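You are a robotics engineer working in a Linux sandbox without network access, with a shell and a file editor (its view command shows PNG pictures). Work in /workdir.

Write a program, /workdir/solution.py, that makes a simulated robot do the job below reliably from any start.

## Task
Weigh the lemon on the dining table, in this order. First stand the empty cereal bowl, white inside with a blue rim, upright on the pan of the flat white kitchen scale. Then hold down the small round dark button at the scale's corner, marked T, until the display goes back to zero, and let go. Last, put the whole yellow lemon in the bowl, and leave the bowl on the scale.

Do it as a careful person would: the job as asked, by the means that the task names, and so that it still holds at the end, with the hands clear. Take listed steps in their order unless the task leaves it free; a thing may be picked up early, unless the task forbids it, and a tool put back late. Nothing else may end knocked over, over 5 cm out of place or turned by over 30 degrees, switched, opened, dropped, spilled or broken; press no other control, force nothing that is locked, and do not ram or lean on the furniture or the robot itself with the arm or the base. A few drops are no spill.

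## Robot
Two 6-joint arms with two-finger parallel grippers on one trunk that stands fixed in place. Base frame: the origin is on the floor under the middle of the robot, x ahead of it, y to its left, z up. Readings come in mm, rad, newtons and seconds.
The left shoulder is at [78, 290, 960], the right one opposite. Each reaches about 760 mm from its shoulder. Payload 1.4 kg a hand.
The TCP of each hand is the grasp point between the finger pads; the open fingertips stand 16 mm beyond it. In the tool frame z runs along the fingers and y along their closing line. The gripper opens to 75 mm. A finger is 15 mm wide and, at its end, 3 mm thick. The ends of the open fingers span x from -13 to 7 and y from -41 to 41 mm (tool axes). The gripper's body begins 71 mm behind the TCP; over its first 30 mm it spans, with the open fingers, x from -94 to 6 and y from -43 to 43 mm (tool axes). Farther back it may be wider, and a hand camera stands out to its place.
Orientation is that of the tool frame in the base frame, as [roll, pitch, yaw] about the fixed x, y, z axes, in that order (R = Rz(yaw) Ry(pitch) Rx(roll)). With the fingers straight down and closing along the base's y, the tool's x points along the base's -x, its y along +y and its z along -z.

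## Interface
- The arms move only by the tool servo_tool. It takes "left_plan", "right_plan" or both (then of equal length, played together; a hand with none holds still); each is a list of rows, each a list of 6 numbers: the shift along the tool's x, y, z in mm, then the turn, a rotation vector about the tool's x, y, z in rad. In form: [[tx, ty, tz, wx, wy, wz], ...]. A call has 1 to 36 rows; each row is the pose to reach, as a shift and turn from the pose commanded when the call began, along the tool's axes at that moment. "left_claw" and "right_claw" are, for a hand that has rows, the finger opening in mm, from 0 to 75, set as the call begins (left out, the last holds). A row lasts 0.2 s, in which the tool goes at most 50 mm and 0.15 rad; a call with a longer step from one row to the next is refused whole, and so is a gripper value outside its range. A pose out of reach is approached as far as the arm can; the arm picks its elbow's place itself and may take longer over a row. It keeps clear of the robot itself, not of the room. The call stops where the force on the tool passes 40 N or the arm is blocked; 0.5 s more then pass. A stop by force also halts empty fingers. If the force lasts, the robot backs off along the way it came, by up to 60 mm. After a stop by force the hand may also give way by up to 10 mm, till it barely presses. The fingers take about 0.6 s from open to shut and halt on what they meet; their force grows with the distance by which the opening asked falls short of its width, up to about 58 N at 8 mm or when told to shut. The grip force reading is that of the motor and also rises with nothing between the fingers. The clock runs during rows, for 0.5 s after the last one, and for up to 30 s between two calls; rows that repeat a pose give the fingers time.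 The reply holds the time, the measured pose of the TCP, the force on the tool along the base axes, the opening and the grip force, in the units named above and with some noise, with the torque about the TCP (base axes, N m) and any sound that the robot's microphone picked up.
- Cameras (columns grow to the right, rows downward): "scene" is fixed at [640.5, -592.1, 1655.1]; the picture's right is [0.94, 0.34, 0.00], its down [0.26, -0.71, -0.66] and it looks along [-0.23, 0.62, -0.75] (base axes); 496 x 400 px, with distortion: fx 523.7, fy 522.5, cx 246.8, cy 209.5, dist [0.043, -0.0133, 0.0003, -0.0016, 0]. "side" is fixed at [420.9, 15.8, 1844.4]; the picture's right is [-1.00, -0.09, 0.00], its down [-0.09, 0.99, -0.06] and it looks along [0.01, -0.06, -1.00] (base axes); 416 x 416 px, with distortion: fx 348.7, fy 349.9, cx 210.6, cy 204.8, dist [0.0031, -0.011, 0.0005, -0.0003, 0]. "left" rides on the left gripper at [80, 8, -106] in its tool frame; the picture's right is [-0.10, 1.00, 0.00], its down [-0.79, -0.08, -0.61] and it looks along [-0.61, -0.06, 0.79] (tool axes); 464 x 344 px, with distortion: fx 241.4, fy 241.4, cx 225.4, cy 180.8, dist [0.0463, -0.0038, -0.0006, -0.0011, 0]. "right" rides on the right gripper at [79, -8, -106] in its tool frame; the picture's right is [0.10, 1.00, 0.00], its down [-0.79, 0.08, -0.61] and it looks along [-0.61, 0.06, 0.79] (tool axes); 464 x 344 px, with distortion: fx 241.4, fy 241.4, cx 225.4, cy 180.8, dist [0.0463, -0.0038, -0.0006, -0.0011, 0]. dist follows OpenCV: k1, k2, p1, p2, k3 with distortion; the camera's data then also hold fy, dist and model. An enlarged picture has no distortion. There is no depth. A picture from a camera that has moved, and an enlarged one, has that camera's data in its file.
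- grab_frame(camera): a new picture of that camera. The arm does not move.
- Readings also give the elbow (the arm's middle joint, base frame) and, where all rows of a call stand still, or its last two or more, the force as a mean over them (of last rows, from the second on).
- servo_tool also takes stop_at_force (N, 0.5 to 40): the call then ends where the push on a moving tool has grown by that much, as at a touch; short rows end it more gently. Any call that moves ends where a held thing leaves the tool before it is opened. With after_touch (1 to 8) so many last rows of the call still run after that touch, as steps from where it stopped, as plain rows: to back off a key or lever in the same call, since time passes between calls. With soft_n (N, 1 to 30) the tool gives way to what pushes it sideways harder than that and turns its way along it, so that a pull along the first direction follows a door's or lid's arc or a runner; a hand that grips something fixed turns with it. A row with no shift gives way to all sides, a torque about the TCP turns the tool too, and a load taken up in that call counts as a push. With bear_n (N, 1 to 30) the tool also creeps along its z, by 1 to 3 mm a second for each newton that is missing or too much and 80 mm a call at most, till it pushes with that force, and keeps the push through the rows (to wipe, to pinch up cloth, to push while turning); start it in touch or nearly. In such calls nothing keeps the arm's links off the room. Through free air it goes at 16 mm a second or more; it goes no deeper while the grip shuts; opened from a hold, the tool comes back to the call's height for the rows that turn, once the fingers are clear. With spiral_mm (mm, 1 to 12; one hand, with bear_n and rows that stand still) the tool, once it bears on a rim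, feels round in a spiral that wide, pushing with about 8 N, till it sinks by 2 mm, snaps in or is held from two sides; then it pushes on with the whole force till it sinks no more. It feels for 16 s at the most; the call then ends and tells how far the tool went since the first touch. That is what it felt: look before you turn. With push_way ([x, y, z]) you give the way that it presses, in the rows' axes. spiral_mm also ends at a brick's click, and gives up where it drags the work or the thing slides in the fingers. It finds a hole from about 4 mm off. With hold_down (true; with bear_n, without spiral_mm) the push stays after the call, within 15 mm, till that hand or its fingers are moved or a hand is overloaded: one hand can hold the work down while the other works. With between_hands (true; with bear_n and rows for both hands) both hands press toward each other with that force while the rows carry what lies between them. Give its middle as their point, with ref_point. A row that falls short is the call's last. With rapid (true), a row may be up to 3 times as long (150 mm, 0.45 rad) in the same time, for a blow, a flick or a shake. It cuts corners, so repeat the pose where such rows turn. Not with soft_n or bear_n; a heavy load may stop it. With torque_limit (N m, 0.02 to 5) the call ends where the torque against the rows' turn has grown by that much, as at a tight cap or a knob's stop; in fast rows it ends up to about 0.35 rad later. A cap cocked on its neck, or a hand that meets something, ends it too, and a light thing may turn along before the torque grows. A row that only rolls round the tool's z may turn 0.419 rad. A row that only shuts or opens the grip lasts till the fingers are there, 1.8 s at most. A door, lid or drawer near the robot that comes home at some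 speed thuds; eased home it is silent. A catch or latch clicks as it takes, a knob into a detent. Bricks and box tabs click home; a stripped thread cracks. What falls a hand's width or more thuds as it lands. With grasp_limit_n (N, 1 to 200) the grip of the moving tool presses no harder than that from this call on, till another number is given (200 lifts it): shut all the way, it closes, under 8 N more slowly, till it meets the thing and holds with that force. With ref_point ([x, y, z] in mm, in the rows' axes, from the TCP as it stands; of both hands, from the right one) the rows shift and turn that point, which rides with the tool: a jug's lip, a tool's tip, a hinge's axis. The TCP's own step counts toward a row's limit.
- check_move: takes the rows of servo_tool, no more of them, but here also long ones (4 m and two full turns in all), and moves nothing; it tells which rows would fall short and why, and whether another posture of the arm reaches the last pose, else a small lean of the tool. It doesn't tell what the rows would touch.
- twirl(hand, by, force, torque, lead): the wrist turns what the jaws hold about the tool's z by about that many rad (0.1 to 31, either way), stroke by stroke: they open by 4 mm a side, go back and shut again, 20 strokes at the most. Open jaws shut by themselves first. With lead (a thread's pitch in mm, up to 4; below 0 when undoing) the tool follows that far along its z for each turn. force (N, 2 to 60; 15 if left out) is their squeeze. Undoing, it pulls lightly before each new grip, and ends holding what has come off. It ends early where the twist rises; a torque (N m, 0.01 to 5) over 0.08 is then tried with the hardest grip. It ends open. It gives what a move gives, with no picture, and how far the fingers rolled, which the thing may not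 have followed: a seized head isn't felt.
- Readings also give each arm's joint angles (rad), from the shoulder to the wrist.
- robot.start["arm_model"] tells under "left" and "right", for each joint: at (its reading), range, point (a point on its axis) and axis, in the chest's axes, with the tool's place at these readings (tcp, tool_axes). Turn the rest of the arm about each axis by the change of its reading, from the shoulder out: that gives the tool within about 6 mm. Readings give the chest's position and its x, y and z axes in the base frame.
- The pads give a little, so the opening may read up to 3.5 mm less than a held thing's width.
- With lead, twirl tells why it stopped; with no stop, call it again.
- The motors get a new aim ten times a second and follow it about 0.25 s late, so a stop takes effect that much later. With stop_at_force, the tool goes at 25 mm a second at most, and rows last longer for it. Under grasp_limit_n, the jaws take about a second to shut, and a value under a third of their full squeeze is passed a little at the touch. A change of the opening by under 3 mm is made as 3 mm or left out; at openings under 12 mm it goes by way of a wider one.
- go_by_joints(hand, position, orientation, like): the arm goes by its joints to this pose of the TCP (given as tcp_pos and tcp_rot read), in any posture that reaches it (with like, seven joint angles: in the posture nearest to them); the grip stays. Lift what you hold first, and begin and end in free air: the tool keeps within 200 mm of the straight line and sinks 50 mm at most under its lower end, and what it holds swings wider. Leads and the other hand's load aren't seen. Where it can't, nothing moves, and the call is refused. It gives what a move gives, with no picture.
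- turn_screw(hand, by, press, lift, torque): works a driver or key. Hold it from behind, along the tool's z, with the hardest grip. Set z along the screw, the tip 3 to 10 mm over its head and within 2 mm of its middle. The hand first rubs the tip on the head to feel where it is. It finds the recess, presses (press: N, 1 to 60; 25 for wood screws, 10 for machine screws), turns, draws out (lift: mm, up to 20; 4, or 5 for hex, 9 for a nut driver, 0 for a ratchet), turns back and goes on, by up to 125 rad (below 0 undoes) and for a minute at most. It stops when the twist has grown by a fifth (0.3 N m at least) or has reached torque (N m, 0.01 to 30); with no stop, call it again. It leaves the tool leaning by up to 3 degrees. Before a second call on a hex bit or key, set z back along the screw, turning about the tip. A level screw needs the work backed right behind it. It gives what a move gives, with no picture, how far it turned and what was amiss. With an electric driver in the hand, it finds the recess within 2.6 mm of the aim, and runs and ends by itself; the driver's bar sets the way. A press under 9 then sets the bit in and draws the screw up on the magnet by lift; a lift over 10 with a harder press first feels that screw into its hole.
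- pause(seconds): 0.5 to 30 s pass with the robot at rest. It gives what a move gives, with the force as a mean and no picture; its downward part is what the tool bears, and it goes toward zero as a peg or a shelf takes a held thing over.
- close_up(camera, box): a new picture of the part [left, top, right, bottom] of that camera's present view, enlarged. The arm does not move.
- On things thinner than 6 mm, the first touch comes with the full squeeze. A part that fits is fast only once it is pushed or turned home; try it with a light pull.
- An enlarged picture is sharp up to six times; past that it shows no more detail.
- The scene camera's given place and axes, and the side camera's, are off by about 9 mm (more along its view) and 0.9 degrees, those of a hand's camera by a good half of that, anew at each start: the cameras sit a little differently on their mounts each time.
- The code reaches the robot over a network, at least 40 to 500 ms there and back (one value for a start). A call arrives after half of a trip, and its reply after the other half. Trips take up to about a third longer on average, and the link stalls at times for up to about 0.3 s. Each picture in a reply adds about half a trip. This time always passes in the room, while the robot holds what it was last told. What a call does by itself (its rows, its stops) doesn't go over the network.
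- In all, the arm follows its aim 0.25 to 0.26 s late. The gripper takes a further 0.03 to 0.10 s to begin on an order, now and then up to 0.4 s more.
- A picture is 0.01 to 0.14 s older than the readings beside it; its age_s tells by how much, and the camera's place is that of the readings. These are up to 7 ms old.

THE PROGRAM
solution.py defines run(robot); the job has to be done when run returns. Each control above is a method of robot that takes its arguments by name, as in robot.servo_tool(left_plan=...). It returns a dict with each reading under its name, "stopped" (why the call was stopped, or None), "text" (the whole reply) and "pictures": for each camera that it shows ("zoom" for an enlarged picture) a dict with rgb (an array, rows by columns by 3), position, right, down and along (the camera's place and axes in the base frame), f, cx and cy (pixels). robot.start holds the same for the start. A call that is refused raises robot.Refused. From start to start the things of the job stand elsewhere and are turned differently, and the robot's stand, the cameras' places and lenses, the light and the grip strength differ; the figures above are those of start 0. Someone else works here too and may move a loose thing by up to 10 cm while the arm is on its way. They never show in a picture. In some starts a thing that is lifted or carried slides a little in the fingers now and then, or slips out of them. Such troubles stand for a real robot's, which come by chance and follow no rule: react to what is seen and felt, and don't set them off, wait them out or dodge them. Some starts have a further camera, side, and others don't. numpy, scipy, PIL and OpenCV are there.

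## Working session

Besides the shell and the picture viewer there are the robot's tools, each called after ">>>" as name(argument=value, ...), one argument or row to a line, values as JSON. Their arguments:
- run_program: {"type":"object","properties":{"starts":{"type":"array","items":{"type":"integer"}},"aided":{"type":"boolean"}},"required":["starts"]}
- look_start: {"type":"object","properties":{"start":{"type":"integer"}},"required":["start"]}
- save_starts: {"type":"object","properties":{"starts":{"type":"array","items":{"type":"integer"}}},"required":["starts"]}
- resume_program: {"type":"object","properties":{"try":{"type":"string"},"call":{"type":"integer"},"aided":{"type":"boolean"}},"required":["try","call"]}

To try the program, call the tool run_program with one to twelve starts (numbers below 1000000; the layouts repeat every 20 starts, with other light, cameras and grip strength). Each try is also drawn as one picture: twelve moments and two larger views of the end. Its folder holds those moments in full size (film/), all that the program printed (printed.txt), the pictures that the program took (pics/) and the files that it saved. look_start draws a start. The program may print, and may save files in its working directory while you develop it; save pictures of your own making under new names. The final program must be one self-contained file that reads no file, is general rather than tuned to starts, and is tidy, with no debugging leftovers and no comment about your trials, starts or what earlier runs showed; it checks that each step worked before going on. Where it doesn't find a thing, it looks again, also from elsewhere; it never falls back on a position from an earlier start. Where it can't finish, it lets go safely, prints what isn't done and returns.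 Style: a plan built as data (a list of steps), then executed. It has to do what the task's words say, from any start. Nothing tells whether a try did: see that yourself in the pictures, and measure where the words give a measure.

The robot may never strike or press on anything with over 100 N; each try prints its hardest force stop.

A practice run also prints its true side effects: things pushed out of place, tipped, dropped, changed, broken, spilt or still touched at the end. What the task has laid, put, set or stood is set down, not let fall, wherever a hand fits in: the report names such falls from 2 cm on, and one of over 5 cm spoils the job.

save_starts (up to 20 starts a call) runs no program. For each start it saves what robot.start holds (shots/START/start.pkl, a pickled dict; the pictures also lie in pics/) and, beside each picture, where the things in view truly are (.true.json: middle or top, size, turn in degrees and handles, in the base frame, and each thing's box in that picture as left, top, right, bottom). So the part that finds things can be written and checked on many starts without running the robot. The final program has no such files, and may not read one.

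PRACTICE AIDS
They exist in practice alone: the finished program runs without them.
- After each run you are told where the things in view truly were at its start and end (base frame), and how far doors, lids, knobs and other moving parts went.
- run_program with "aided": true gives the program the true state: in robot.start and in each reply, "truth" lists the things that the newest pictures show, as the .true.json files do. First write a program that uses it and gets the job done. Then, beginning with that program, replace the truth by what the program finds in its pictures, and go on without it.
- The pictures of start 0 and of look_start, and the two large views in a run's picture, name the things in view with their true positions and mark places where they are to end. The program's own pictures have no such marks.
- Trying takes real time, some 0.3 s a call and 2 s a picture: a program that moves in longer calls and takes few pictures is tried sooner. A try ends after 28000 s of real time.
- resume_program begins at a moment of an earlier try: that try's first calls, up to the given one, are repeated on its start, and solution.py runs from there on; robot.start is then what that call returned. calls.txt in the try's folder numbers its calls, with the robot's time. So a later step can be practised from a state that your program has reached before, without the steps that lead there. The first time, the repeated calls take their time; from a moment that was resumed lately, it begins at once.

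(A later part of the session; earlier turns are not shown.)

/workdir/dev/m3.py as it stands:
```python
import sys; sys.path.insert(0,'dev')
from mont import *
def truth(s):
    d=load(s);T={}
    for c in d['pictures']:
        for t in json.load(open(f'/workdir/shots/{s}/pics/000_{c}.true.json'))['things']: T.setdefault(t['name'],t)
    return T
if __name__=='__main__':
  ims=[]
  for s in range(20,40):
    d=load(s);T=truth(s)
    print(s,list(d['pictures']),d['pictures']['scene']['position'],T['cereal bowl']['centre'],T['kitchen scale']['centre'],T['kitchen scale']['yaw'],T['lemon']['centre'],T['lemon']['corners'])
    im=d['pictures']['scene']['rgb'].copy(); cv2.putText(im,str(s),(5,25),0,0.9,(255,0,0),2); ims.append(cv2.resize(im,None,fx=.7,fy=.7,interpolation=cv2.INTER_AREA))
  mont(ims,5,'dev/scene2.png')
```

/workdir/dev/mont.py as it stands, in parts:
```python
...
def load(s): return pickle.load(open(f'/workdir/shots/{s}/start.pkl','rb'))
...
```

```bash
cd /workdir; cat runs/009_start11/printed.txt | cut -c1-220 | sed -n 1,150p; cat dev/sh.py dev/lib.py
```

```text
== survey
   1 t3 l n11 d258 w16 -> [290.3 350.8 965.5] F[ 2.2 -0.8  1.8] gap 75.0 {'left_claw': 75.0}  
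   2 t6 r n9 d202 w16 -> [ 291.3 -349.1  965.9] F[2.8 0.6 1.3] gap 75.0 {'right_claw': 75.0}  
   3 grab_frame {'camera': 'scene'}
   4 close_up {'camera': 'scene', 'box': [196, 192, 385, 381]}
 find: scale [596.8  58.3 765.5] tilt 0.7 
   5 grab_frame {'camera': 'side'}
   6 close_up {'camera': 'side', 'box': [196, 136, 348, 288]}
   7 grab_frame {'camera': 'scene'}
   8 close_up {'camera': 'scene', 'box': [102, 273, 250, 400]}
 find: bowl [ 648.2 -146.   812.7] tilt 0.6 err [ 2.  -0.9  3.7]
   9 grab_frame {'camera': 'scene'}
   10 close_up {'camera': 'scene', 'box': [327, 227, 400, 300]}
 find: lemon [629.9 176.7 794.8] tilt 0.0 err [ 12.5 -11.1  17.8]
== take_bowl
   11 t18 r n19 d416 w50 -> [493.9   6.3 904.8] F[3.7 2.  1.1] gap 75.0 {'right_claw': 75.0}  
   12 t20 r n2 d5 w1 -> [495.1   7.3 899.5] F[-7.2 -4.2 -1.8] gap 75.0   
   13 grab_frame {'camera': 'right'}
 seek: scale [601.4  82.  780.2] tilt 3.6 err [ 4.9 23.6 12.2]
 true_up: right skew [-2.9  2.1 -1. ] offset [ -1.3 -15.6  -4.7] mount [-4.2  1.6  6.8] True
   14 t25 r n15 d181 w71 -> [ 557.9 -160.8  879.5] F[ 4.9  2.  -0.3] gap 43.9 {'right_claw': 44.0}  
   15 t26 r n2 d9 w1 -> [ 557.7 -162.6  889.5] F[5.1 2.2 0.8] gap 43.9   
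   16 t27 r n2 d2 w0 -> [ 557.3 -161.8  889.3] F[1.1 1.9 0.2] gap 43.9   
   17 grab_frame {'camera': 'right'}
 seek: bowl [ 646.9 -154.5  812.5] tilt 2.0 err [ 0.6 -9.4  3.5]
   18 t30 r n6 d54 w2 -> [ 574.7 -161.6  849.9] F[-0.7  0.3  2. ] gap 43.9   
   19 t32 r n3 d13 w2 -> [ 571.5 -164.9  837.2] F[-1.3  0.2  2.6] gap 43.9   
   20 grab_frame {'camera': 'right'}
 seek: bowl [ 646.2 -154.   811.1] tilt 2.4 err [-0.2 -8.9  2.1]
   21 t34 r n2 d7 w0 -> [ 572.7 -166.1  829.5] F[-1.9 -0.6  1.3] gap 43.9   
   22 t36 r n5 d28 w0 -> [ 578.2 -164.2  799.1] F[-4.9 -2.1  1.3] gap 43.9 {'stop_at_force': 30}  
   23 t38 r n3 d6 w1 -> [ 582.5 -163.2  801.5] F[-3.4 -0.7  0.7] gap 43.9   
   24 t41 r n7 d0 w0 -> [ 585.8 -163.2  803.4] F[2.6 2.  0.7] gap 5.1 {'grasp_limit_n': 45.0, 'right_claw': 0.0}  
== stand_bowl_on_pan
   25 t43 r n5 d34 w0 -> [ 571.6 -166.5  810.4] F[-5.7 -2.  -3.9] gap 5.1   
   26 t45 r n5 d31 w4 -> [ 578.7 -164.7  831.4] F[ 2.8  1.2 -5.2] gap 5.1   
   27 t47 r n2 d9 w2 -> [ 584.3 -162.9  835.7] F[ 3.1  1.  -5.1] gap 5.1   
   28 grab_frame {'camera': 'right'}
 check_hold: in tool [-11.8 -64.9   9.5] [ 642.1 -150.9  844.7] tilt 2.2err [-1.2 -7.8  6.7]
   29 t51 r n13 d185 w28 -> [586.5  15.4 853.5] F[-8.1 -6.2 -3.1] gap 5.1   
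   30 grab_frame {'camera': 'right'}
 check_hold: in tool [-11.6 -65.    9.7] [624.9  51.6 862.4] tilt 3.0err [-2.  -0.   7.4]
   31 grab_frame {'camera': 'right'}
 seek: scale [597.   58.2 772.3] tilt 1.1 err [ 0.2 -0.1  4.3]
 true_up: right skew [-3.3  3.2 -0.6] offset [  0.3 -15.   -8.4] mount [-4.2  1.6  6.8] True
   32 t55 r n5 d25 w2 -> [578.4  21.1 825.5] F[ 8.3  5.3 -1.7] gap 5.1   
   33 t56 r n2 d8 w1 -> [572.8  19.9 826.7] F[ 6.7  3.5 -4.6] gap 5.1   
   34 t58 r n2 d6 w1 -> [571.9  20.2 827.9] F[ 6.9  4.6 -5. ] gap 5.1   
   35 t60 r n4 d10 w1 -> [577.8  24.8 835.9] F[ 5.9  3.1 -1.1] gap 3.9   
   36 t62 r n6 d18 w1 -> [576.7  24.2 825.3] F[-12.   -7.9  -0.8] gap 3.9   
   37 t64 r n3 d8 w1 -> [578.6  25.9 825.4] F[ 0.2 -0.2 -0.3] gap 3.9   
   38 t66 r n7 d0 w0 -> [582.7  29.  828. ] F[1.  0.3 0.5] gap 43.9 {'grasp_limit_n': 200, 'right_claw': 44.0}  
   39 t69 r n8 d85 w0 -> [560.8  10.7 901.4] F[4.9 3.6 0.4] gap 43.9   
   40 grab_frame {'camera': 'right'}
 seek: bowl [623.5  58.8 829. ] tilt 0.6 err [-0.3 -2.8  2. ]
== aim_at_button
   41 t77 r n30 d445 w144 -> [ 290.5 -337.2  979.9] F[2.  0.6 0.9] gap 75.0 {'right_claw': 75.0}  
   42 t81 l n15 d345 w39 -> [501.7  89.4 905.5] F[-4.4  2.   0. ] gap 75.0 {'left_claw': 75.0}  
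   43 t82 l n2 d6 w1 -> [502.3  88.3 900.3] F[-4.9  2.5 -1.2] gap 75.0   
   44 grab_frame {'camera': 'left'}
 seek: scale [601.9  62.4 765.8] tilt 0.7 err [ 5.2  4.  -2.2]
 true_up: left skew [-0.4 -0.6 -3.3] offset [-4.8  2.7  1. ] mount [ 4.2 -4.8 -2.1] True
   45 t88 l n22 d89 w105 -> [517.1  -0.4 886.2] F[-6.   5.7 -0.8] gap 0.0 {'left_claw': 0.0}  
   46 t90 l n6 d56 w1 -> [513.8   1.2 825. ] F[ 3.3 -2.5  0.5] gap 0.0   
   47 t92 l n2 d6 w1 -> [513.8   2.2 826. ] F[-2.5  3.5 -1.7] gap 0.0   
   48 t93 l n2 d5 w1 -> [515.7   1.3 828.8] F[ 5.3 -4.3 -1.3] gap 0.0   
   49 grab_frame {'camera': 'left'}
 seek: scale [592.4  63.9 767.7] tilt 1.4 err [-4.4  5.6 -0.3]
 true_up: left skew [-0.5  0.8 -2.8] offset [ 1.6 -3.4  3.4] mount [ 4.2 -4.8 -2.1] True
   50 t96 l n6 d33 w2 -> [509.3   8.2 797.9] F[ 4.  -3.8 -1.3] gap 0.0   
   51 grab_frame {'camera': 'left'}
 seek: scale [597.5  57.6 769.1] tilt 0.4 err [ 0.7 -0.7  1.1]
 true_up: left skew [-0.2  1.1 -2.8] offset [ 1.1 -2.9  2.3] mount [ 4.2 -4.8 -2.1] True
   52 t99 l n4 d10 w0 -> [512.    5.9 797.8] F[1.2 0.  1.1] gap 0.0   
   53 t101 l n4 d10 w1 -> [510.    7.1 790. ] F[-5.4  3.9  0.9] gap 0.0   
   54 t102 l n2 d2 w1 -> [510.1   6.8 788.7] F[-2.8  1.4  1. ] gap 0.0   
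== hold_button
   55 t106 l n15 d0 w0 -> [510.5   7.4 784.9] F[-0.6 -0.9  9.2] gap 0.0 {'bear_n': 8.0, 'hold_down': True}  click
   56 pause {'seconds': 2}
   57 grab_frame {'camera': 'left'}
 seek: scale [597.2  59.6 766.4] tilt 0.3 err [ 0.4  1.2 -1.6]
   58 grab_frame {'camera': 'scene'}
   59 close_up {'camera': 'scene', 'box': [199, 189, 328, 318]}
 seek: scale [595.5  58.4 768.1] tilt 1.1 err [-1.3  0.   0.1]
   60 grab_frame {'camera': 'side'}
   61 close_up {'camera': 'side', 'box': [174, 153, 284, 263]}
 seek: scale None 
 display: None
   62 pause {'seconds': 2}
   63 grab_frame {'camera': 'left'}
 seek: scale [597.3  59.8 766.6] tilt 0.4 err [ 0.5  1.4 -1.4]
   64 grab_frame {'camera': 'scene'}
   65 close_up {'camera': 'scene', 'box': [199, 189, 328, 318]}
 seek: scale [595.6  58.3 768.2] tilt 1.2 err [-1.2  0.   0.2]
   66 grab_frame {'camera': 'side'}
   67 close_up {'camera': 'side', 'box': [174, 153, 284, 263]}
 seek: scale None 
 display: None
   68 t122 l n4 d55 w1 -> [505.8   9.  798.5] F[ 6.8 -4.7 -2.6] gap 0.0   
   69 t124 l n3 d16 w2 -> [509.5   7.4 811.9] F[-0.6  0.6 -1.6] gap 0.0   
   70 pause {'seconds': 1.5}
   71 grab_frame {'camera': 'left'}
 seek: scale [597.4  60.5 768.2] tilt 0.3 err [0.7 2.2 0.2]
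   72 grab_frame {'camera': 'scene'}
   73 close_up {'camera': 'scene', 'box': [199, 189, 328, 318]}
 seek: scale [594.9  58.8 767.1] tilt 1.1 err [-1.9  0.5 -0.9]
 display: weight
   74 pause {'seconds': 1.5}
   75 grab_frame {'camera': 'left'}
 seek: scale [597.6  60.3 768.3] tilt 0.4 err [0.8 2.  0.3]
   76 grab_frame {'camera': 'scene'}
   77 close_up {'camera': 'scene', 'box': [199, 189, 328, 318]}
 seek: scale [594.9  58.8 766.9] tilt 1.1 err [-1.9  0.5 -1.1]
 display: weight
Setback in 'hold T till the display shows zero': the display has not gone back to zero
Job.recover
   78 t136 l n5 d71 w0 -> [500.5  14.5 882.7] F[-0.2  0.1 -1.9] gap 0.0   
== aim_at_button
   79 t137 l n2 d12 w0 -> [512.    4.9 901.1] F[-5.4  5.5  0.1] gap 0.0 {'left_claw': 0.0}  
   80 t140 l n7 d72 w3 -> [508.3   8.3 829.9] F[ 1.5 -0.9  1.2] gap 0.0   
   81 t141 l n2 d2 w1 -> [508.    8.8 825.4] F[-5.7  3.8  0. ] gap 0.0   
   82 t142 l n2 d4 w1 -> [510.5   6.7 824.1] F[ 3.4 -2.  -0.1] gap 0.0   
   83 t144 l n2 d5 w0 -> [508.7   8.  823. ] F[ 6.4 -4.5 -0.8] gap 0.0   
   84 grab_frame {'camera': 'left'}
 seek: scale [596.8  59.1 768.7] tilt 0.5 err [0.  0.7 0.7]
 true_up: left skew [-0.7  1.3 -2.8] offset [ 1.3 -3.2  2.4] mount [ 4.2 -4.8 -2.1] True
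   85 t146 l n5 d25 w1 -> [511.9   6.  812.1] F[ 0.6 -0.1  1.8] gap 0.0   
   86 t148 l n3 d14 w1 -> [508.9   7.6 798.8] F[-2.7  3.2  1.3] gap 0.0   
   87 grab_frame {'camera': 'left'}
 seek: scale [596.5  57.5 767. ] tilt 0.2 err [-0.3 -0.9 -1. ]
 true_up: left skew [-0.4  1.3 -2.8] offset [ 1.6 -2.5  3.2] mount [ 4.2 -4.8 -2.1] True
   88 t151 l n4 d11 w0 -> [509.7   6.6 788.5] F[-1.9  1.2  2. ] gap 0.0   
== hold_button
   89 t155 l n15 d0 w0 -> [510.2   7.8 784. ] F[-3.5  2.1 13.6] gap 0.0 {'bear_n': 14.0, 'hold_down': True}  click
   90 pause {'seconds': 2}
   91 grab_frame {'camera': 'left'}
 seek: scale [597.9  59.8 765.5] tilt 0.0 err [ 1.1  1.4 -2.5]
   92 grab_frame {'camera': 'scene'}
   93 close_up {'camera': 'scene', 'box': [199, 189, 328, 318]}
 seek: scale [595.6  58.4 768.2] tilt 1.2 err [-1.2  0.   0.2]
 display: weight
   94 pause {'seconds': 2}
   95 grab_frame {'camera': 'left'}
 seek: scale [598.   59.7 765.6] tilt 0.1 err [ 1.2  1.3 -2.4]
   96 grab_frame {'camera': 'scene'}
   97 close_up {'camera': 'scene', 'box': [199, 189, 328, 318]}
 seek: scale [595.6  58.4 768.1] tilt 1.2 err [-1.2  0.1  0.1]
 display: weight
   98 t167 l n5 d76 w2 -> [503.4  11.  798.2] F[-1.  -0.9 -1.5] gap 0.0   
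   99 t169 l n3 d17 w3 -> [511.8   4.  818.6] F[ 9.2 -8.1 -1.1] gap 0.0   
import sys,pickle,glob; sys.path.insert(0,'/workdir/dev')
from mont import *
run=glob.glob(f'/workdir/runs/{sys.argv[1]}*')[0]; want=[int(x) for x in sys.argv[2].split(',')] if len(sys.argv)>2 and sys.argv[2]!='all' else None
cols=int(sys.argv[3]) if len(sys.argv)>3 else 4
L=pickle.load(open(f'{run}/log.pkl','rb'))
ims=[]
for n,(name,kw,r) in enumerate(L):
    if (want and n not in want) or (not want and n==0): continue
    for c,p in r.get('pictures',{}).items():
        im=p['rgb'].copy(); cv2.putText(im,str(n),(5,25),0,0.9,(255,0,0),2); ims.append(im)
mont(ims,cols,'/workdir/dev/show.png')
import sys,pickle,glob,json,time; sys.path.insert(0,'/workdir/dev')
import warnings
from mont import load,mont
from m3 import truth
exec(''.join(open(f).read() for f in sorted(glob.glob('/workdir/src/[a-z]_*.py'))),globals())
np.set_printoptions(precision=2,suppress=True,linewidth=200)
def read_tool(r,side): return Pose(np.array(r[side+'_tcp_pos']),Rotation.from_euler('xyz',r[side+'_tcp_rot']).as_matrix())
def rel(a,b): return Pose(local(a,b.at),a.axes.T@b.axes)
def overlay(v,pose,edges_of,im=None):
    im=np.clip(v.rgb,0,255).astype(np.uint8).copy() if im is None else im
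    for e in edges_of(v,pose):
        px,n,iv,f=trace(v,pose,e,3)
        for q,a,b in zip(v.project(place(pose,e.points)),iv,f):
            if abs(q).max()<2000: cv2.circle(im,tuple(np.round(q*8).astype(int)),8,(0,255,0) if b else (255,0,0) if a else (0,0,255),-1,shift=3)
    return im
```

```bash
cd /workdir/dev; python sh.py 009_start11 57,59,71,73,75 3
```

```text
(no output)
```

View /workdir/dev/show.png

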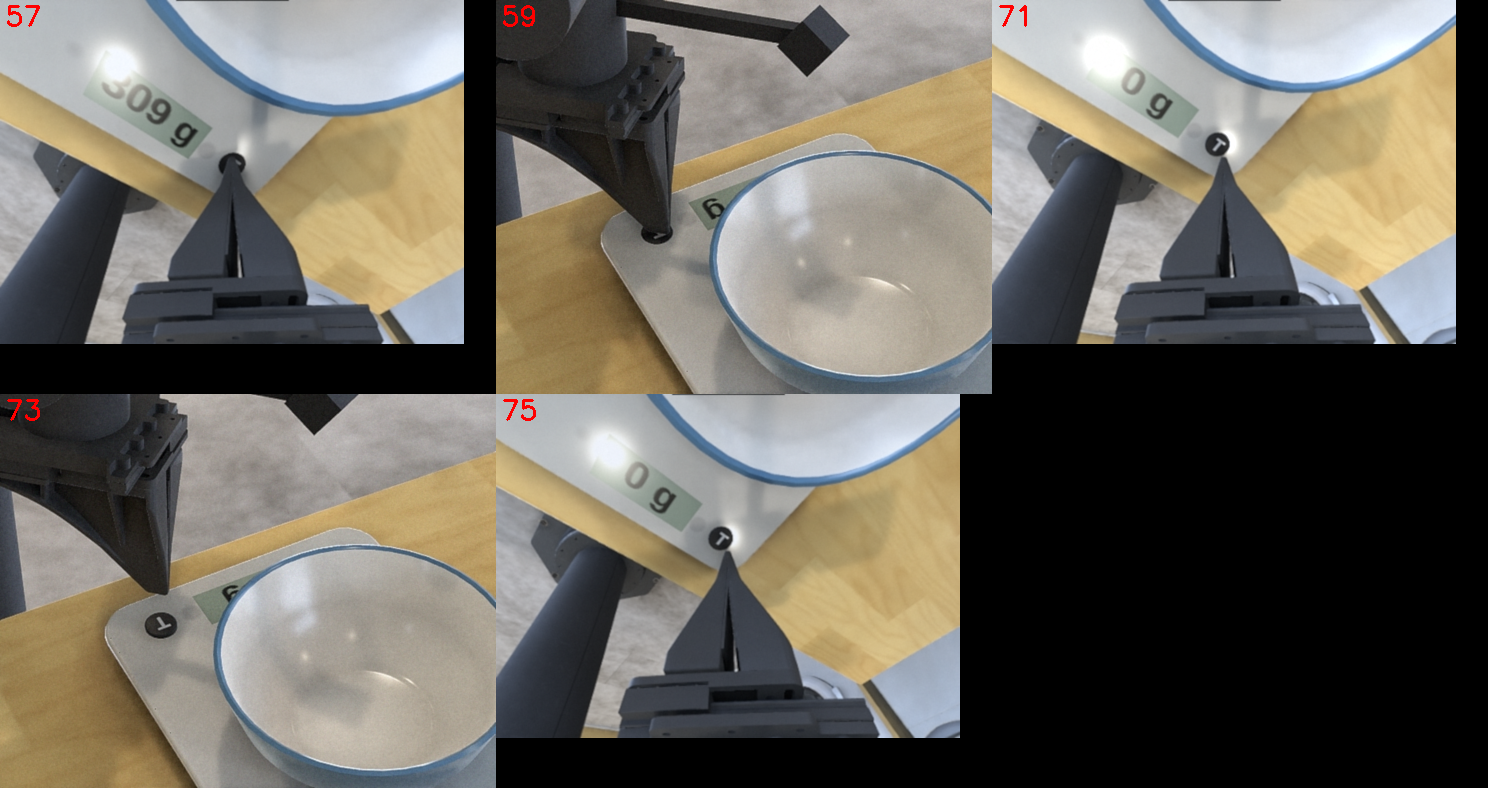

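```bash
cd /workdir; cat runs/009_start5/printed.txt | cut -c1-200 | sed -n 40,110p; cat dev/t_disp.py
```

```text
   29 t36 r n2 d7 w1 -> [ 596.8 -216.4  826.9] F[-5.7 -0.7 -0.3] gap 43.9   
   30 t37 r n2 d5 w0 -> [ 594.2 -216.7  822.3] F[1.9 0.  0.7] gap 43.9   
   31 t39 r n5 d26 w0 -> [ 595.2 -206.8  800.6] F[-5.6 -1.3  0.6] gap 43.9 {'stop_at_force': 30}  
   32 t40 r n2 d5 w0 -> [ 602.9 -205.8  800.7] F[-5.4 -0.2  0.8] gap 43.9   
   33 t41 r n2 d3 w0 -> [ 602.  -206.   800.1] F[-2.  -0.7  0.8] gap 43.9   
   34 t45 r n7 d0 w0 -> [ 604.1 -204.7  800.1] F[-4.7 -0.8  0.7] gap 4.4 {'grasp_limit_n': 45.0, 'right_claw': 0.0}  
== stand_bowl_on_pan
   35 t46 r n5 d37 w0 -> [ 591.7 -206.   809.3] F[ 1.4  0.3 -5. ] gap 4.4   
   36 t48 r n5 d31 w4 -> [ 593.6 -206.6  829.6] F[ 0.4 -0.6 -4.5] gap 4.4   
   37 t49 r n3 d13 w3 -> [ 600.4 -206.9  833.7] F[ 0.6  0.  -5.3] gap 4.4   
   38 grab_frame {'camera': 'right'}
 check_hold: in tool [ -2.5 -65.6  10.8] [ 656.3 -205.7  841.5] tilt 1.6err [ -1.6 -13.4   3.5]
   39 t54 r n20 d303 w12 -> [552.   86.2 848.3] F[-12.3 -10.   -4.1] gap 4.4   
   40 grab_frame {'camera': 'right'}
 check_hold: in tool [ -3.9 -69.3   6.9] [603.7 101.5 864. ] tilt 2.9err [-2.8 -3.5  6. ]
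   41 grab_frame {'camera': 'right'}
 seek: scale [588.2 106.  772.2] tilt 1.1 err [-1.1 -2.8  4.2]
 true_up: right skew [-4.3  2.5  4.1] offset [ -4.7 -12.7  -8.2] mount [-9.5 -0.1  4.5] True
   42 t57 r n4 d23 w3 -> [553.7  90.7 823.6] F[ 8.   6.3 -2.2] gap 4.4   
   43 t58 r n3 d9 w1 -> [546.6  87.4 824.2] F[ 8.7  6.2 -3.2] gap 4.4   
   44 t60 r n4 d12 w0 -> [546.9  88.3 822.9] F[ 6.   5.5 -0.5] gap 4.4   
   45 t61 r n4 d10 w0 -> [549.5  90.8 822. ] F[5.7 4.3 0.5] gap 4.4   
   46 t63 r n4 d11 w2 -> [549.5  90.3 821.4] F[4.3 3.3 1.8] gap 4.4   
   47 t65 r n7 d0 w0 -> [550.7  91.  823. ] F[-5.8 -5.   0.4] gap 44.4 {'grasp_limit_n': 200, 'right_claw': 44.0}  
   48 t67 r n8 d85 w0 -> [538.   55.7 887.1] F[ 6.   4.1 -0.1] gap 44.4   
   49 grab_frame {'camera': 'right'}
 seek: bowl [602.9 104.5 826.3] tilt 0.9 err [-0.5 -4.4 -0.7]
== aim_at_button
   50 t74 r n30 d32 w145 -> [504.8  60.7 903.4] F[-4.1 -2.1 -1.3] gap 0.0 {'right_claw': 0.0}  
   51 t76 r n7 d64 w1 -> [508.2  61.4 846.1] F[-0.1  0.2  0.7] gap 0.0   
   52 t78 r n2 d6 w1 -> [506.2  60.3 836.3] F[-4.6 -3.1  0.8] gap 0.0   
   53 t79 r n2 d4 w1 -> [507.5  59.9 837.1] F[-6.5 -4.  -0.6] gap 0.0   
   54 t80 r n2 d3 w0 -> [508.5  62.1 839.6] F[-3.2 -0.2  0.9] gap 0.0   
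   55 grab_frame {'camera': 'right'}
 seek: scale [595.1 107.1 762.9] tilt 1.8 err [ 5.8 -1.7 -5.1]
 true_up: right skew [-2.9  1.4  4.1] offset [-11.7 -12.9  -6.3] mount [-9.5 -0.1  4.5] True
   56 t82 r n6 d33 w2 -> [513.3  64.  807.7] F[-7.  -3.9  1.1] gap 0.0   
   57 t83 r n2 d3 w0 -> [514.5  62.2 807.9] F[-5.3 -2.8  0.2] gap 0.0   
   58 grab_frame {'camera': 'right'}
 seek: scale [589.9 107.6 767.8] tilt 0.6 err [ 0.6 -1.2 -0.2]
 true_up: right skew [-2.5  1.8  4.3] offset [-11.8 -12.2  -5.8] mount [-9.5 -0.1  4.5] True
   59 t85 r n4 d12 w1 -> [516.7  60.9 797.9] F[0.6 0.3 1.7] gap 0.0   
   60 t86 r n2 d3 w0 -> [514.9  61.1 793.3] F[4.9 3.  0.9] gap 0.0   click
   61 t87 r n2 d3 w0 -> [515.   61.1 793.7] F[3.8 2.3 0.9] gap 0.0   
== hold_button
   62 t91 r n15 d0 w0 -> [514.5  61.6 790.4] F[-1.7 -1.8  7.6] gap 0.0 {'bear_n': 8.0, 'hold_down': True}  
   63 t95 r n15 d0 w0 -> [521.3  68.8 789.3] F[-2.  -1.8 12.9] gap 0.0 {'bear_n': 14.0, 'hold_down': True}  
   64 t99 r n15 d0 w0 -> [533.6  80.2 787.5] F[-7.7 -7.3 19.1] gap 0.0 {'bear_n': 21.0, 'hold_down': True}  
   65 t102 r n15 d0 w0 -> [559.8 100.8 785.7] F[-7.  -7.7 25.3] gap 0.0 {'bear_n': 29.0, 'hold_down': True}  
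   66 pause {'seconds': 2}
   67 grab_frame {'camera': 'right'}
 seek: scale [584.9 111.  761.9] tilt 1.7 err [-4.4  2.3 -6.1]
   68 grab_frame {'camera': 'scene'}
   69 close_up {'camera': 'scene', 'box': [281, 209, 384, 312]}
 seek: scale None 
   70 grab_frame {'camera': 'side'}
   71 close_up {'camera': 'side', 'box': [173, 227, 244, 297]}
 seek: scale [589.3 108.9 767.9] tilt 0.4 err [ 0.   0.1 -0.1]
 display: weight
   72 pause {'seconds': 2}
   73 grab_frame {'camera': 'right'}
 seek: scale [584.7 110.9 761.7] tilt 1.8 err [-4.6  2.2 -6.3]
   74 grab_frame {'camera': 'scene'}
   75 close_up {'camera': 'scene', 'box': [281, 209, 384, 312]}
 seek: scale None 
   76 grab_frame {'camera': 'side'}
   77 close_up {'camera': 'side', 'box': [173, 227, 244, 297]}
 seek: scale [589.3 108.9 767.8] tilt 0.3 err [ 0.   0.2 -0.2]
 display: weight
   78 t114 r n9 d149 w18 -> [530.5  78.1 816.4] F[-2.  -3.2  4.1] gap 0.0   right hand out of reach, approached as far as the arm can 
Setback in 'hold T till the display shows zero': a place is out of the right arm's reach
from lib import *
L=pickle.load(open('/workdir/runs/004_start9/log.pkl','rb')); d=L[0][1]; last=d
class R: pass
r=R(); r.start=d; a=Arm(r,'left')
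S=Pose(np.array(truth(9)['kitchen scale']['centre'])+UP*9,np.eye(3))
for t,x in L[1:]:
    if 'time' in x: a.reply=x
    for c,p in x.get('pictures',{}).items():
        if t in ('b','bz','c','cz','d','oz'):
            v=a.view_of(p) if t!='oz' else View(p,white_balance(d['pictures']['side']['rgb']))
            g=sweep(v,scale_probes(v),S.at,(60,60),[0],12); s=fit_scale(v,g,spread_of(25,20,4,8))
            print(t,s and read_display(v,s))
```

```bash
cd /workdir; cat runs/009_start0/printed.txt | cut -c1-200 | sed -n 1,135p
```

```text
== survey
   1 t3 l n9 d208 w16 -> [290.  349.7 965.5] F[3.6 0.2 1.9] gap 74.9 {'left_claw': 75.0}  
   2 t5 r n6 d120 w15 -> [ 289.5 -350.1  964.3] F[ 1.  -0.9  1.1] gap 74.9 {'right_claw': 75.0}  
   3 grab_frame {'camera': 'scene'}
   4 close_up {'camera': 'scene', 'box': [264, 188, 409, 332]}
 find: scale [597.3  69.  774.9] tilt 0.6 
   5 grab_frame {'camera': 'side'}
   6 close_up {'camera': 'side', 'box': [99, 187, 196, 285]}
   7 grab_frame {'camera': 'scene'}
   8 close_up {'camera': 'scene', 'box': [211, 285, 325, 399]}
 find: bowl [ 530.8 -174.5  811.1] tilt 0.7 err [ 0.5 -1.5  2.1]
   9 grab_frame {'camera': 'scene'}
   10 close_up {'camera': 'scene', 'box': [301, 138, 351, 188]}
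 find: lemon [515. 304. 798.] tilt 0.0 err [  2.8 -20.   21. ]
== take_bowl
   11 t14 l n15 d337 w38 -> [503.1 100.7 904.6] F[-5.7  2.5 -0.7] gap 74.9 {'left_claw': 75.0}  
   12 t15 l n2 d6 w1 -> [503.9  96.3 899.7] F[-5.5  3.7 -1.5] gap 74.9   
   13 grab_frame {'camera': 'left'}
 seek: scale [603.9  48.3 772.8] tilt 1.7 err [  6.6 -20.7   4.8]
 true_up: left skew [0.6 1.6 1.5] offset [-4.4 16.6 -1.7] mount [5.  1.6 5.5] True
   14 t20 l n17 d244 w78 -> [ 450.  -144.5  889.4] F[-4.9  5.9 -0.7] gap 44.1 {'left_claw': 44.0}  
   15 t21 l n2 d7 w0 -> [ 450.9 -142.6  880.7] F[-1.5  2.5  0.4] gap 44.1   
   16 t22 l n2 d3 w0 -> [ 453.  -142.   884.6] F[-2.8  2.5 -1.2] gap 44.1   
   17 grab_frame {'camera': 'left'}
 seek: bowl [ 527.  -172.5  815.2] tilt 1.5 err [-3.3  0.5  6.2]
   18 t25 l n6 d49 w2 -> [ 462.3 -147.5  841.9] F[0.1 0.8 0.7] gap 44.1   
   19 t26 l n2 d5 w1 -> [ 461.  -146.7  835.3] F[-6.2  4.7  1.2] gap 44.1   
   20 grab_frame {'camera': 'left'}
 seek: bowl [ 526.9 -172.   815. ] tilt 1.7 err [-3.5  1.   6. ]
   21 t27 l n2 d5 w1 -> [ 463.3 -149.2  830.3] F[ 0.2 -0.1  1.5] gap 44.1   
   22 t30 l n5 d27 w0 -> [ 468.9 -153.8  804. ] F[-6.1  4.6  0.3] gap 44.1 {'stop_at_force': 30}  
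   23 t31 l n2 d2 w0 -> [ 471.4 -155.7  805.6] F[-8.5  7.   0.5] gap 44.1   
   24 t34 l n7 d0 w0 -> [ 471.2 -156.   806.4] F[ 0.3 -0.5  2.3] gap 7.0 {'grasp_limit_n': 45.0, 'left_claw': 0.0}  
== stand_bowl_on_pan
   25 t36 l n4 d30 w0 -> [ 461.4 -146.1  813. ] F[-1.4  0.3 -3.2] gap 7.0   
   26 t37 l n4 d27 w4 -> [ 467.6 -150.4  818.9] F[ 6.4 -6.5 -4.4] gap 7.0   
   27 t39 l n3 d19 w2 -> [ 469.9 -152.9  832.5] F[-0.3 -0.2 -4.8] gap 7.0   
   28 grab_frame {'camera': 'left'}
 check_hold: in tool [-11.3 -66.1  11.5] [ 526.1 -165.1  842.3] tilt 2.0err [-2.3  1.9  9.3]
   29 t43 l n17 d247 w4 -> [555.2  71.1 832.5] F[-0.9 -0.3 -4.9] gap 6.6   
   30 grab_frame {'camera': 'left'}
 check_hold: in tool [-10.9 -66.4  12.7] [613.6  62.1 839.8] tilt 3.1err [0.4 6.1 5.8]
   31 grab_frame {'camera': 'left'}
 seek: scale [597.8  73.5 769.7] tilt 0.3 err [0.5 4.5 1.7]
 true_up: left skew [0.9 1.3 1.4] offset [-5.1 12.  -3.5] mount [5.  1.6 5.5] True
   32 t46 l n3 d13 w3 -> [558.3  81.9 831.4] F[ 2.5 -2.6 -3.7] gap 6.3   
   33 t48 l n5 d14 w1 -> [559.7  83.7 826.6] F[ 1.3  0.1 -2.7] gap 6.3   
   34 t49 l n4 d9 w1 -> [559.9  84.3 824.1] F[-1.5 -0.4 -2.9] gap 6.3   
   35 t51 l n3 d7 w1 -> [560.9  83.6 822.2] F[-12.    4.4  -1.8] gap 6.3   
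   36 t53 l n7 d0 w0 -> [570.4  79.3 828.4] F[ 1.4  0.  -0.3] gap 44.4 {'grasp_limit_n': 200, 'left_claw': 44.0}  
   37 t55 l n8 d85 w0 -> [544.5  91.1 903.2] F[ 4.1 -2.   0.7] gap 44.4   
   38 grab_frame {'camera': 'left'}
 seek: bowl [619.2  70.  829. ] tilt 1.3 err [-0.1  2.   2. ]
== aim_at_button
   39 t60 l n14 d357 w49 -> [296.3 339.3 973.8] F[3.2 0.3 1.4] gap 74.9 {'left_claw': 75.0}  
   40 t64 r n19 d427 w51 -> [496.   15.6 905. ] F[-5.1 -3.6 -0.4] gap 74.9 {'right_claw': 75.0}  
   41 t65 r n2 d5 w0 -> [497.4  17.2 904. ] F[-1.6 -2.2  0.3] gap 74.9   
   42 grab_frame {'camera': 'right'}
 seek: scale [600.7  64.9 765.1] tilt 0.8 err [ 3.4 -4.1 -2.9]
 true_up: right skew [-0.5 -0.6 -1.4] offset [-6.1  7.9  2.1] mount [ 0.7  2.  -9.7] True
   43 t70 r n15 d31 w71 -> [516.6   5.4 879.6] F[-5.2 -1.7 -0.9] gap 0.0 {'right_claw': 0.0}  
   44 t72 r n6 d50 w1 -> [514.7   3.3 823.5] F[4.7 3.2 0.7] gap 0.0   
   45 t73 r n2 d6 w1 -> [513.6   2.5 821. ] F[-0.5  0.7 -1.9] gap 0.0   
   46 t74 r n2 d9 w1 -> [516.2   3.9 829.8] F[-5.3 -1.7 -2.5] gap 0.0   
   47 t75 r n2 d1 w0 -> [516.3   3.9 830.1] F[ 4.4  3.4 -1.1] gap 0.0   
   48 grab_frame {'camera': 'right'}
 seek: scale [597.4  65.5 768.7] tilt 0.5 err [ 0.2 -3.5  0.7]
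 true_up: right skew [-1.  -0.7 -0.9] offset [-5.8 11.2  1.9] mount [ 0.7  2.  -9.7] True
   49 t78 r n5 d32 w1 -> [518.   -1.1 804.2] F[1.3 1.7 0.1] gap 0.0   
   50 t79 r n2 d6 w1 -> [518.1   0.9 804.1] F[2.5 1.6 0. ] gap 0.0   
   51 t80 r n2 d6 w1 -> [517.4   0.8 803.6] F[0.3 0.6 1. ] gap 0.0   
   52 grab_frame {'camera': 'right'}
 seek: scale [596.3  69.6 767.6] tilt 0.2 err [-1.   0.6 -0.4]
 true_up: right skew [-0.8 -0.5 -0.9] offset [-4.7 10.6  2.4] mount [ 0.7  2.  -9.7] True
   53 t82 r n5 d16 w1 -> [515.3   0.8 789.6] F[0.5 0.9 1.4] gap 0.0   
== hold_button
   54 t86 r n15 d0 w0 -> [515.1   1.1 784.4] F[-2.4 -2.9 11.2] gap 0.0 {'bear_n': 8.0, 'hold_down': True}  click
   55 pause {'seconds': 2}
   56 grab_frame {'camera': 'right'}
 seek: scale [595.5  70.6 767.7] tilt 0.8 err [-1.7  1.6 -0.3]
 display: weight
   57 pause {'seconds': 2}
   58 grab_frame {'camera': 'right'}
 seek: scale [595.6  70.6 767.8] tilt 0.8 err [-1.7  1.6 -0.2]
 display: weight
   59 t94 r n4 d57 w1 -> [511.9  -1.2 802.1] F[-2.9 -2.3 -0.7] gap 0.0   
   60 t96 r n3 d13 w2 -> [514.7  -0.3 809.6] F[ 5.6  3.1 -1.2] gap 0.0   
   61 pause {'seconds': 1.5}
   62 grab_frame {'camera': 'right'}
 seek: scale [596.8  70.2 769.3] tilt 0.1 err [-0.5  1.2  1.3]
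 display: zero
== take_lemon
   63 t100 r n5 d75 w0 -> [496.9 -11.1 881.1] F[-0.6  0.9 -2.6] gap 0.0   
   64 t105 r n18 d412 w26 -> [ 299.8 -359.8  964.8] F[3.4 0.2 1.5] gap 74.9 {'right_claw': 75.0}  
   65 t108 l n11 d243 w50 -> [517.  292.3 889.7] F[-12.5  -0.1  -2.9] gap 74.9 {'left_claw': 75.0}  
   66 t109 l n2 d4 w0 -> [519.5 288.6 890.8] F[ 4.   1.  -0.2] gap 74.9   
   67 t110 l n2 d2 w0 -> [517.4 288.4 886.7] F[3.5 0.7 0.9] gap 74.9   
   68 grab_frame {'camera': 'left'}
 seek: lemon [507.1 320.2 789.8] tilt 0.0 err [-5.1 -3.8 12.8]
   69 t112 l n3 d18 w8 -> [508.2 300.5 881.7] F[11.7  0.8  1.3] gap 74.9 {'left_claw': 75.0}  
   70 t113 l n2 d5 w1 -> [509.1 305.7 881.4] F[ 5.9  1.3 -0.1] gap 74.9   
   71 t114 l n2 d1 w0 -> [508.9 305.4 881.4] F[ 0.   0.2 -1.2] gap 74.9   
   72 grab_frame {'camera': 'left'}
 seek: lemon [507.  326.1 784.5] tilt 0.0 err [-5.2  2.1  7.5]
   73 t117 l n6 d57 w0 -> [514.7 312.1 835.3] F[5.8 0.2 1.2] gap 74.9   
   74 t118 l n2 d12 w2 -> [509.8 311.5 825. ] F[-4.5 -0.8  0.3] gap 74.9   
   75 grab_frame {'camera': 'left'}
 seek: lemon [507.1 326.6 779.5] tilt 0.0 err [-5.1  2.6  2.5]
   76 t120 l n2 d11 w0 -> [509.7 311.2 815.5] F[-2.6 -1.1  1. ] gap 74.9   
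   77 t122 l n5 d29 w0 -> [509.6 311.4 786.3] F[-2.5 -0.6  1.1] gap 74.9 {'stop_at_force': 30}  
   78 t123 l n2 d0 w0 -> [509.6 311.4 786.2] F[-1.8 -0.8  1.2] gap 74.9   
   79 t127 l n7 d0 w0 -> [507.7 310.3 782.2] F[-2.8 -0.5  0.8] gap 49.3 {'grasp_limit_n': 16.0, 'left_claw': 0.0}  
== lay_lemon_in_bowl
   80 t128 l n4 d27 w0 -> [501.9 309.8 794.5] F[ 6.7  0.1 -4.2] gap 49.3   
   81 grab_frame {'camera': 'left'}
 check_hold: in tool [-5.2 -0.5  2. ] [500.2 325.6 788.8] tilt 1.5err [-5.   1.6  0.8]
   82 t131 l n12 d168 w0 -> [573.2 217.5 868.7] F[-8.   1.  -2.4] gap 49.3   left hand out of reach, approached as far as the arm can 
Setback in 'put the lemon in the bowl': a place is out of the left arm's reach
Job.recover
   83 t132 l n2 d0 w0 -> [575.2 217.3 869.2] F[-8.4  0.8 -2.8] gap 49.3   
   84 t134 l n7 d115 w7 -> [483.5 310.  869.7] F[ 9.2 -0.2 -0.3] gap 49.3   
   85 t139 l n13 d91 w7 -> [505.9 313.  789.1] F[-0.4 -0.5 -0.3] gap 49.3 {'stop_at_force': 20}  
   86 t141 l n7 d0 w0 -> [505.9 312.6 788.9] F[1.9 0.2 1. ] gap 66.1 {'grasp_limit_n': 200, 'left_claw': 66.4}  
   87 t143 l n6 d100 w0 -> [504.8 312.8 877.1] F[ 0.9 -0.9 -2.4] gap 66.1   
== survey
   88 t146 l n10 d230 w42 -> [295.2 338.9 972. ] F[4.2 0.2 1.9] gap 74.9 {'left_claw': 75.0}  
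   89 grab_frame {'camera': 'scene'}
   90 close_up {'camera': 'scene', 'box': [302, 136, 352, 186]}
 find: lemon [513.6 313.6 796.8] tilt 0.0 err [  3.4 -18.4  19.8]
== take_lemon
   91 t150 l n10 d240 w41 -> [516.5 298.1 894.3] F[-7.2  0.8 -1.7] gap 74.9 {'left_claw': 75.0}  
   92 t151 l n2 d6 w1 -> [517.  298.8 889.7] F[-5.4 -0.1 -0.4] gap 74.9   
   93 t152 l n2 d2 w0 -> [516.  299.1 885.8] F[ 0.9 -0.1  1.3] gap 74.9   
   94 grab_frame {'camera': 'left'}
 seek: lemon [505.4 330.3 788.7] tilt 0.0 err [-4.8 -1.6 11.7]
```

```bash
cd /workdir/dev; cat t_k.py; python - <<'E'
import pickle
L=pickle.load(open('/workdir/runs/009_start5/log.pkl','rb'))
for n in (59,60,61,62,63,64,65,66,78):
    print(n, L[n][2]['text'][:900].replace('\n',' | ')); print()
print(L[0][2]['arm_model']['right'])
E
```

```text
from lib import *
for run in sys.argv[1:]:
  for f in sorted(glob.glob(f'/workdir/runs/{run}*/log.pkl')):
    L=pickle.load(open(f,'rb')); d=L[0][2]
    for side in ('left','right'):
        a=Arm(type('R',(),{'start':d}),side); cmd=a.tool; X=[];Y=[]
        for name,kw,r in L[1:]:
            if name!='servo_tool' or side+'_plan' not in kw: continue
            if 'bear_n' in kw or r.get('stopped') or 'out of reach' in r['text']: break
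            row=np.array(kw[side+'_plan'][-1]); cmd=compose(cmd,Pose(row[:3],turn(row[3:]))); a.reply=r
            tool,sp,pv=a.forward(a.joints[None]); J=np.concatenate([np.cross(sp[0],tool.at-pv[0])/1000,sp[0]],1).T
            e=np.r_[(cmd.at-a.tool.at)/1000,turn_vector(cmd.axes@a.tool.axes.T)]
            X.append(np.linalg.solve(J,e)); Y.append(-J.T@np.r_[r[side+'_ft_force'],r[side+'_torque']])
        X,Y=np.array(X),np.array(Y)
        if len(X)<8: continue
        K=[np.polyfit(X[:,i],Y[:,i],1) for i in range(6)]
        res=[np.std(np.polyval(K[i],X[:,i])-Y[:,i]) for i in range(6)]
        print(f.split('/')[-2],side,len(X),'K',np.array(K)[:,0].round(0),'off',np.array(K)[:,1],'res',np.array(res),'dq sd deg',np.degrees(X.std(0)))
59 time: 85.2 | left_tcp_pos: [289.0, 351.2, 964.5] | left_tcp_rot: [3.136, 0.166, -2.927] | left_ft_force: [1.2, -0.3, 0.8] | left_torque: [0.04, 0.06, -0.02] | left_finger_gap: 75.0 | left_grip_force: 0.1 | left_joint angles: [-0.216, -0.127, 0.0, 1.99, 1.114, 1.576, -0.002] | left_elbow: [47.1, 296.8, 1222.1] | right_tcp_pos: [516.7, 60.9, 797.9] | right_tcp_rot: [2.758, 0.121, 2.492] | right_ft_force: [0.6, 0.3, 1.7] | right_torque: [0.01, 0.05, 0.01] | right_finger_gap: 0.0 | right_grip_force: 45.1 | right_joint angles: [0.593, 1.094, 0.0, 0.942, 0.703, 1.555, 1.223] | right_elbow: [271.1, -158.0, 1081.0] | right joints allow a turn about the tool's z of: [0.698, -3.316] | chest position: [0.0, 0.1, 959.9] | chest axes: [[1.0, 0.0, 0.0], [0.0, 1.0, 0.0], [0.0, 0.0, 1.0]]

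60 time: 86.3 | left_tcp_pos: [289.0, 351.2, 964.5] | left_tcp_rot: [3.136, 0.166, -2.927] | left_ft_force: [0.5, 0.9, 0.7] | left_torque: [0.01, 0.01, -0.02] | left_finger_gap: 75.0 | left_grip_force: 0.1 | left_joint angles: [-0.216, -0.127, 0.0, 1.99, 1.114, 1.576, -0.002] | left_elbow: [47.1, 296.8, 1222.1] | right_tcp_pos: [514.9, 61.1, 793.3] | right_tcp_rot: [2.758, 0.119, 2.493] | right_ft_force: [4.9, 3.0, 0.9] | right_torque: [0.02, 0.02, 0.06] | right_finger_gap: 0.0 | right_grip_force: 44.8 | right_joint angles: [0.595, 1.096, 0.0, 0.96, 0.686, 1.555, 1.225] | right_elbow: [270.9, -157.1, 1081.1] | right joints allow a turn about the tool's z of: [0.698, -3.316] | chest position: [0.0, 0.1, 959.9] | chest axes: [[1.0, 0.0, 0.0001], [0.0, 1.0, 0.0], [-0.0001, 0.0, 1.0]] | heard: click

61 time: 87.4 | left_tcp_pos: [289.0, 351.2, 964.5] | left_tcp_rot: [3.136, 0.166, -2.927] | left_ft_force: [0.6, 0.2, 0.5] | left_torque: [0.01, 0.06, 0.02] | left_finger_gap: 75.0 | left_grip_force: 0.1 | left_joint angles: [-0.216, -0.127, 0.0, 1.99, 1.114, 1.576, -0.002] | left_elbow: [47.1, 296.8, 1222.1] | right_tcp_pos: [515.0, 61.1, 793.7] | right_tcp_rot: [2.758, 0.117, 2.489] | right_ft_force: [3.8, 2.3, 0.9] | right_torque: [-0.07, 0.02, 0.04] | right_finger_gap: 0.0 | right_grip_force: 45.3 | right_joint angles: [0.595, 1.094, 0.0, 0.962, 0.686, 1.555, 1.229] | right_elbow: [270.9, -157.1, 1081.1] | right joints allow a turn about the tool's z of: [0.698, -3.316] | chest position: [0.0, 0.1, 959.9] | chest axes: [[1.0, 0.0, 0.0], [0.0, 1.0, 0.0], [0.0, 0.0, 1.0]]

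62 time: 91.1 | left_tcp_pos: [289.0, 351.2, 964.5] | left_tcp_rot: [3.136, 0.166, -2.927] | left_ft_force: [0.3, 1.2, -0.2] | left_mean force: [0.73, -0.04, 0.18] | left_torque: [0.03, 0.01, 0.02] | left_finger_gap: 75.0 | left_grip_force: 0.0 | left_joint angles: [-0.216, -0.127, 0.0, 1.99, 1.114, 1.576, -0.002] | left_elbow: [47.1, 296.8, 1222.1] | right_tcp_pos: [514.5, 61.6, 790.4] | right_tcp_rot: [2.751, 0.108, 2.489] | right_ft_force: [-1.7, -1.8, 7.6] | right_mean force: [1.33, 0.2, 7.01] | right_still pressing with: 8 | right_torque: [-0.16, 0.13, 0.01] | right_finger_gap: 0.0 | right_grip_force: 44.6 | right_joint angles: [0.593, 1.094, 0.0, 0.977, 0.665, 1.543, 1.229] | right_elbow: [271.0, -157.8, 1081.2] | right joints allow a turn about the tool's z of: [0.698, -3.316] | chest position: [-0.2, 0.0, 959.9] | chest axes: [[1.0, 0.0, 0.0002], [0.0, 1.0, 0.0001], [-0.0002, -0.0001, 1.0]]

63 time: 94.8 | left_tcp_pos: [289.0, 351.2, 964.5] | left_tcp_rot: [3.136, 0.166, -2.927] | left_ft_force: [0.1, -0.4, 0.1] | left_mean force: [0.77, -0.07, 0.02] | left_torque: [0.04, 0.03, 0.0] | left_finger_gap: 75.0 | left_grip_force: 0.0 | left_joint angles: [-0.216, -0.127, 0.0, 1.99, 1.114, 1.576, -0.002] | left_elbow: [47.1, 296.8, 1222.1] | right_tcp_pos: [521.3, 68.8, 789.3] | right_tcp_rot: [2.704, 0.106, 2.489] | right_ft_force: [-2.0, -1.8, 12.9] | right_mean force: [-4.69, -4.36, 12.81] | right_still pressing with: 14 | right_torque: [-0.19, 0.25, 0.02] | right_finger_gap: 0.0 | right_grip_force: 44.6 | right_joint angles: [0.592, 1.105, 0.0, 0.981, 0.607, 1.525, 1.23] | right_elbow: [272.1, -157.0, 1079.0] | right joints allow a turn about the tool's z of: [0.698, -3.316] | chest position: [-0.2, 0.0, 959.9] | chest axes: [[1.0, 0.0, 0.0003], [0.0, 1.0, 0.0001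], [-0.0003, -0.0001, 1.0]]

64 time: 98.6 | left_tcp_pos: [289.0, 351.2, 964.5] | left_tcp_rot: [3.136, 0.166, -2.927] | left_ft_force: [0.4, -0.3, 0.6] | left_mean force: [0.77, -0.14, 0.21] | left_torque: [0.0, 0.02, 0.01] | left_finger_gap: 75.0 | left_grip_force: 0.0 | left_joint angles: [-0.216, -0.127, 0.0, 1.991, 1.112, 1.576, -0.002] | left_elbow: [47.1, 296.8, 1222.1] | right_tcp_pos: [533.6, 80.2, 787.5] | right_tcp_rot: [2.631, 0.098, 2.494] | right_ft_force: [-7.7, -7.3, 19.1] | right_mean force: [-8.31, -7.89, 18.58] | right_still pressing with: 21 | right_torque: [-0.26, 0.32, 0.02] | right_finger_gap: 0.0 | right_grip_force: 44.9 | right_joint angles: [0.586, 1.134, 0.0, 0.962, 0.531, 1.491, 1.23] | right_elbow: [275.9, -156.9, 1071.1] | right joints allow a turn about the tool's z of: [0.698, -3.316] | chest position: [-0.4, -0.1, 959.9] | chest axes: [[1.0, 0.0, 0.0004], [0.0, 1.0, 0.0002], [-0.0004, -0.0002, 1.0]]

65 time: 102.3 | left_tcp_pos: [289.0, 351.2, 964.6] | left_tcp_rot: [3.136, 0.166, -2.927] | left_ft_force: [0.5, -0.1, 0.6] | left_mean force: [0.68, 0.17, 0.27] | left_torque: [0.0, 0.03, 0.01] | left_finger_gap: 75.0 | left_grip_force: 0.1 | left_joint angles: [-0.216, -0.127, 0.0, 1.991, 1.112, 1.576, -0.002] | left_elbow: [47.1, 296.8, 1222.1] | right_tcp_pos: [559.8, 100.8, 785.7] | right_tcp_rot: [2.496, 0.099, 2.48] | right_ft_force: [-7.0, -7.7, 25.3] | right_mean force: [-8.72, -9.07, 24.19] | right_still pressing with: 29 | right_torque: [-0.18, 0.29, 0.01] | right_finger_gap: 0.0 | right_grip_force: 44.7 | right_joint angles: [0.579, 1.208, 0.0, 0.892, 0.398, 1.45, 1.248] | right_elbow: [282.8, -153.8, 1053.9] | right joints allow a turn about the tool's z of: [0.698, -3.316] | chest position: [-0.5, -0.1, 959.9] | chest axes: [[1.0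, 0.0, 0.0006], [0.0, 1.0, 0.0003], [-0.0006, -0.0003, 1.0]]

66 time: 105.0 | left_tcp_pos: [289.0, 351.2, 964.6] | left_tcp_rot: [3.136, 0.166, -2.927] | left_ft_force: [0.4, -0.5, 0.0] | left_mean force: [0.71, -0.13, 0.2] | left_torque: [0.01, 0.01, -0.03] | left_finger_gap: 75.0 | left_grip_force: 0.1 | left_joint angles: [-0.216, -0.127, 0.0, 1.991, 1.112, 1.576, -0.002] | left_elbow: [47.1, 296.8, 1222.1] | right_tcp_pos: [568.7, 109.8, 785.5] | right_tcp_rot: [2.442, 0.104, 2.48] | right_ft_force: [-8.0, -8.5, 26.0] | right_mean force: [-8.01, -8.75, 25.47] | right_still pressing with: 29 | right_torque: [-0.21, 0.23, 0.03] | right_finger_gap: 0.0 | right_grip_force: 44.7 | right_joint angles: [0.581, 1.239, 0.0, 0.864, 0.344, 1.436, 1.253] | right_elbow: [285.0, -152.0, 1045.8] | chest position: [-0.6, -0.0, 960.1] | chest axes: [[1.0, 0.0, 0.0007], [0.0, 1.0, 0.0003], [-0.0007, -0.0003, 1.0]]

78 time: 114.0 | left_tcp_pos: [289.0, 351.2, 964.6] | left_tcp_rot: [3.136, 0.166, -2.927] | left_ft_force: [0.5, -0.2, -0.6] | left_torque: [0.01, 0.05, -0.02] | left_finger_gap: 75.0 | left_grip_force: 0.1 | left_joint angles: [-0.216, -0.127, 0.0, 1.991, 1.112, 1.576, -0.002] | left_elbow: [47.1, 296.8, 1222.1] | right_tcp_pos: [530.5, 78.1, 816.4] | right_tcp_rot: [2.814, 0.176, 2.424] | right_ft_force: [-2.0, -3.2, 4.1] | right_torque: [0.17, -0.11, -0.03] | right_finger_gap: 0.0 | right_grip_force: 44.1 | right_joint angles: [0.632, 1.354, 0.0, 0.332, 1.096, 1.662, 1.304] | right_elbow: [284.0, -136.1, 1017.0] | right hand out of reach, approached as far as the arm can: row 8 (row 8: the arm can't take that pose from this posture; short by 16.0 mm and 0.035 rad) | right joints allow a turn about the tool's z of: [0.698, 0.0] | chest position: [0.1, -0.0, 960.2] | chest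 axes: [[1.0, 0.0, -0.0001], [0.0, 1.0, -0.0001], [0.00

{'at': [-0.51976, 0.10367, 0.0, 1.63363, 1.40115, 1.58197, -0.51958], 'range': [[-2.58309, 3.01942], [-1.53589, 2.05949], [0.0, 0.0], [0.03491, 3.05433], [-1.53589, 1.53589], [0.03491, 3.10669], [-2.05949, 2.05949]], 'point': [[60.0, -300.0, -40.9], [77.4, -309.9, 0.0], [77.4, -309.9, 0.0], [101.1, -323.5, 262.6], [319.4, -448.5, 281.1], [353.9, -468.2, 207.2], [319.5, -449.0, 171.8]], 'axis': [[0.0, 0.0, 1.0], [0.4967, 0.8679, 0.0], [0.0, 0.0, 0.0], [0.4967, 0.8679, 0.0], [0.4967, 0.8679, 0.0], [-0.8679, 0.4967, -0.0031], [-0.0029, -0.0113, -0.9999]], 'slides': [False, False, False, False, False, False, False], 'tcp': [275.1, -450.4, 41.0], 'tool_axes': [[-1.0, 0.0003, 0.0029], [0.0003, 0.9999, -0.0113], [-0.0029, -0.0113, -0.9999]]}
```

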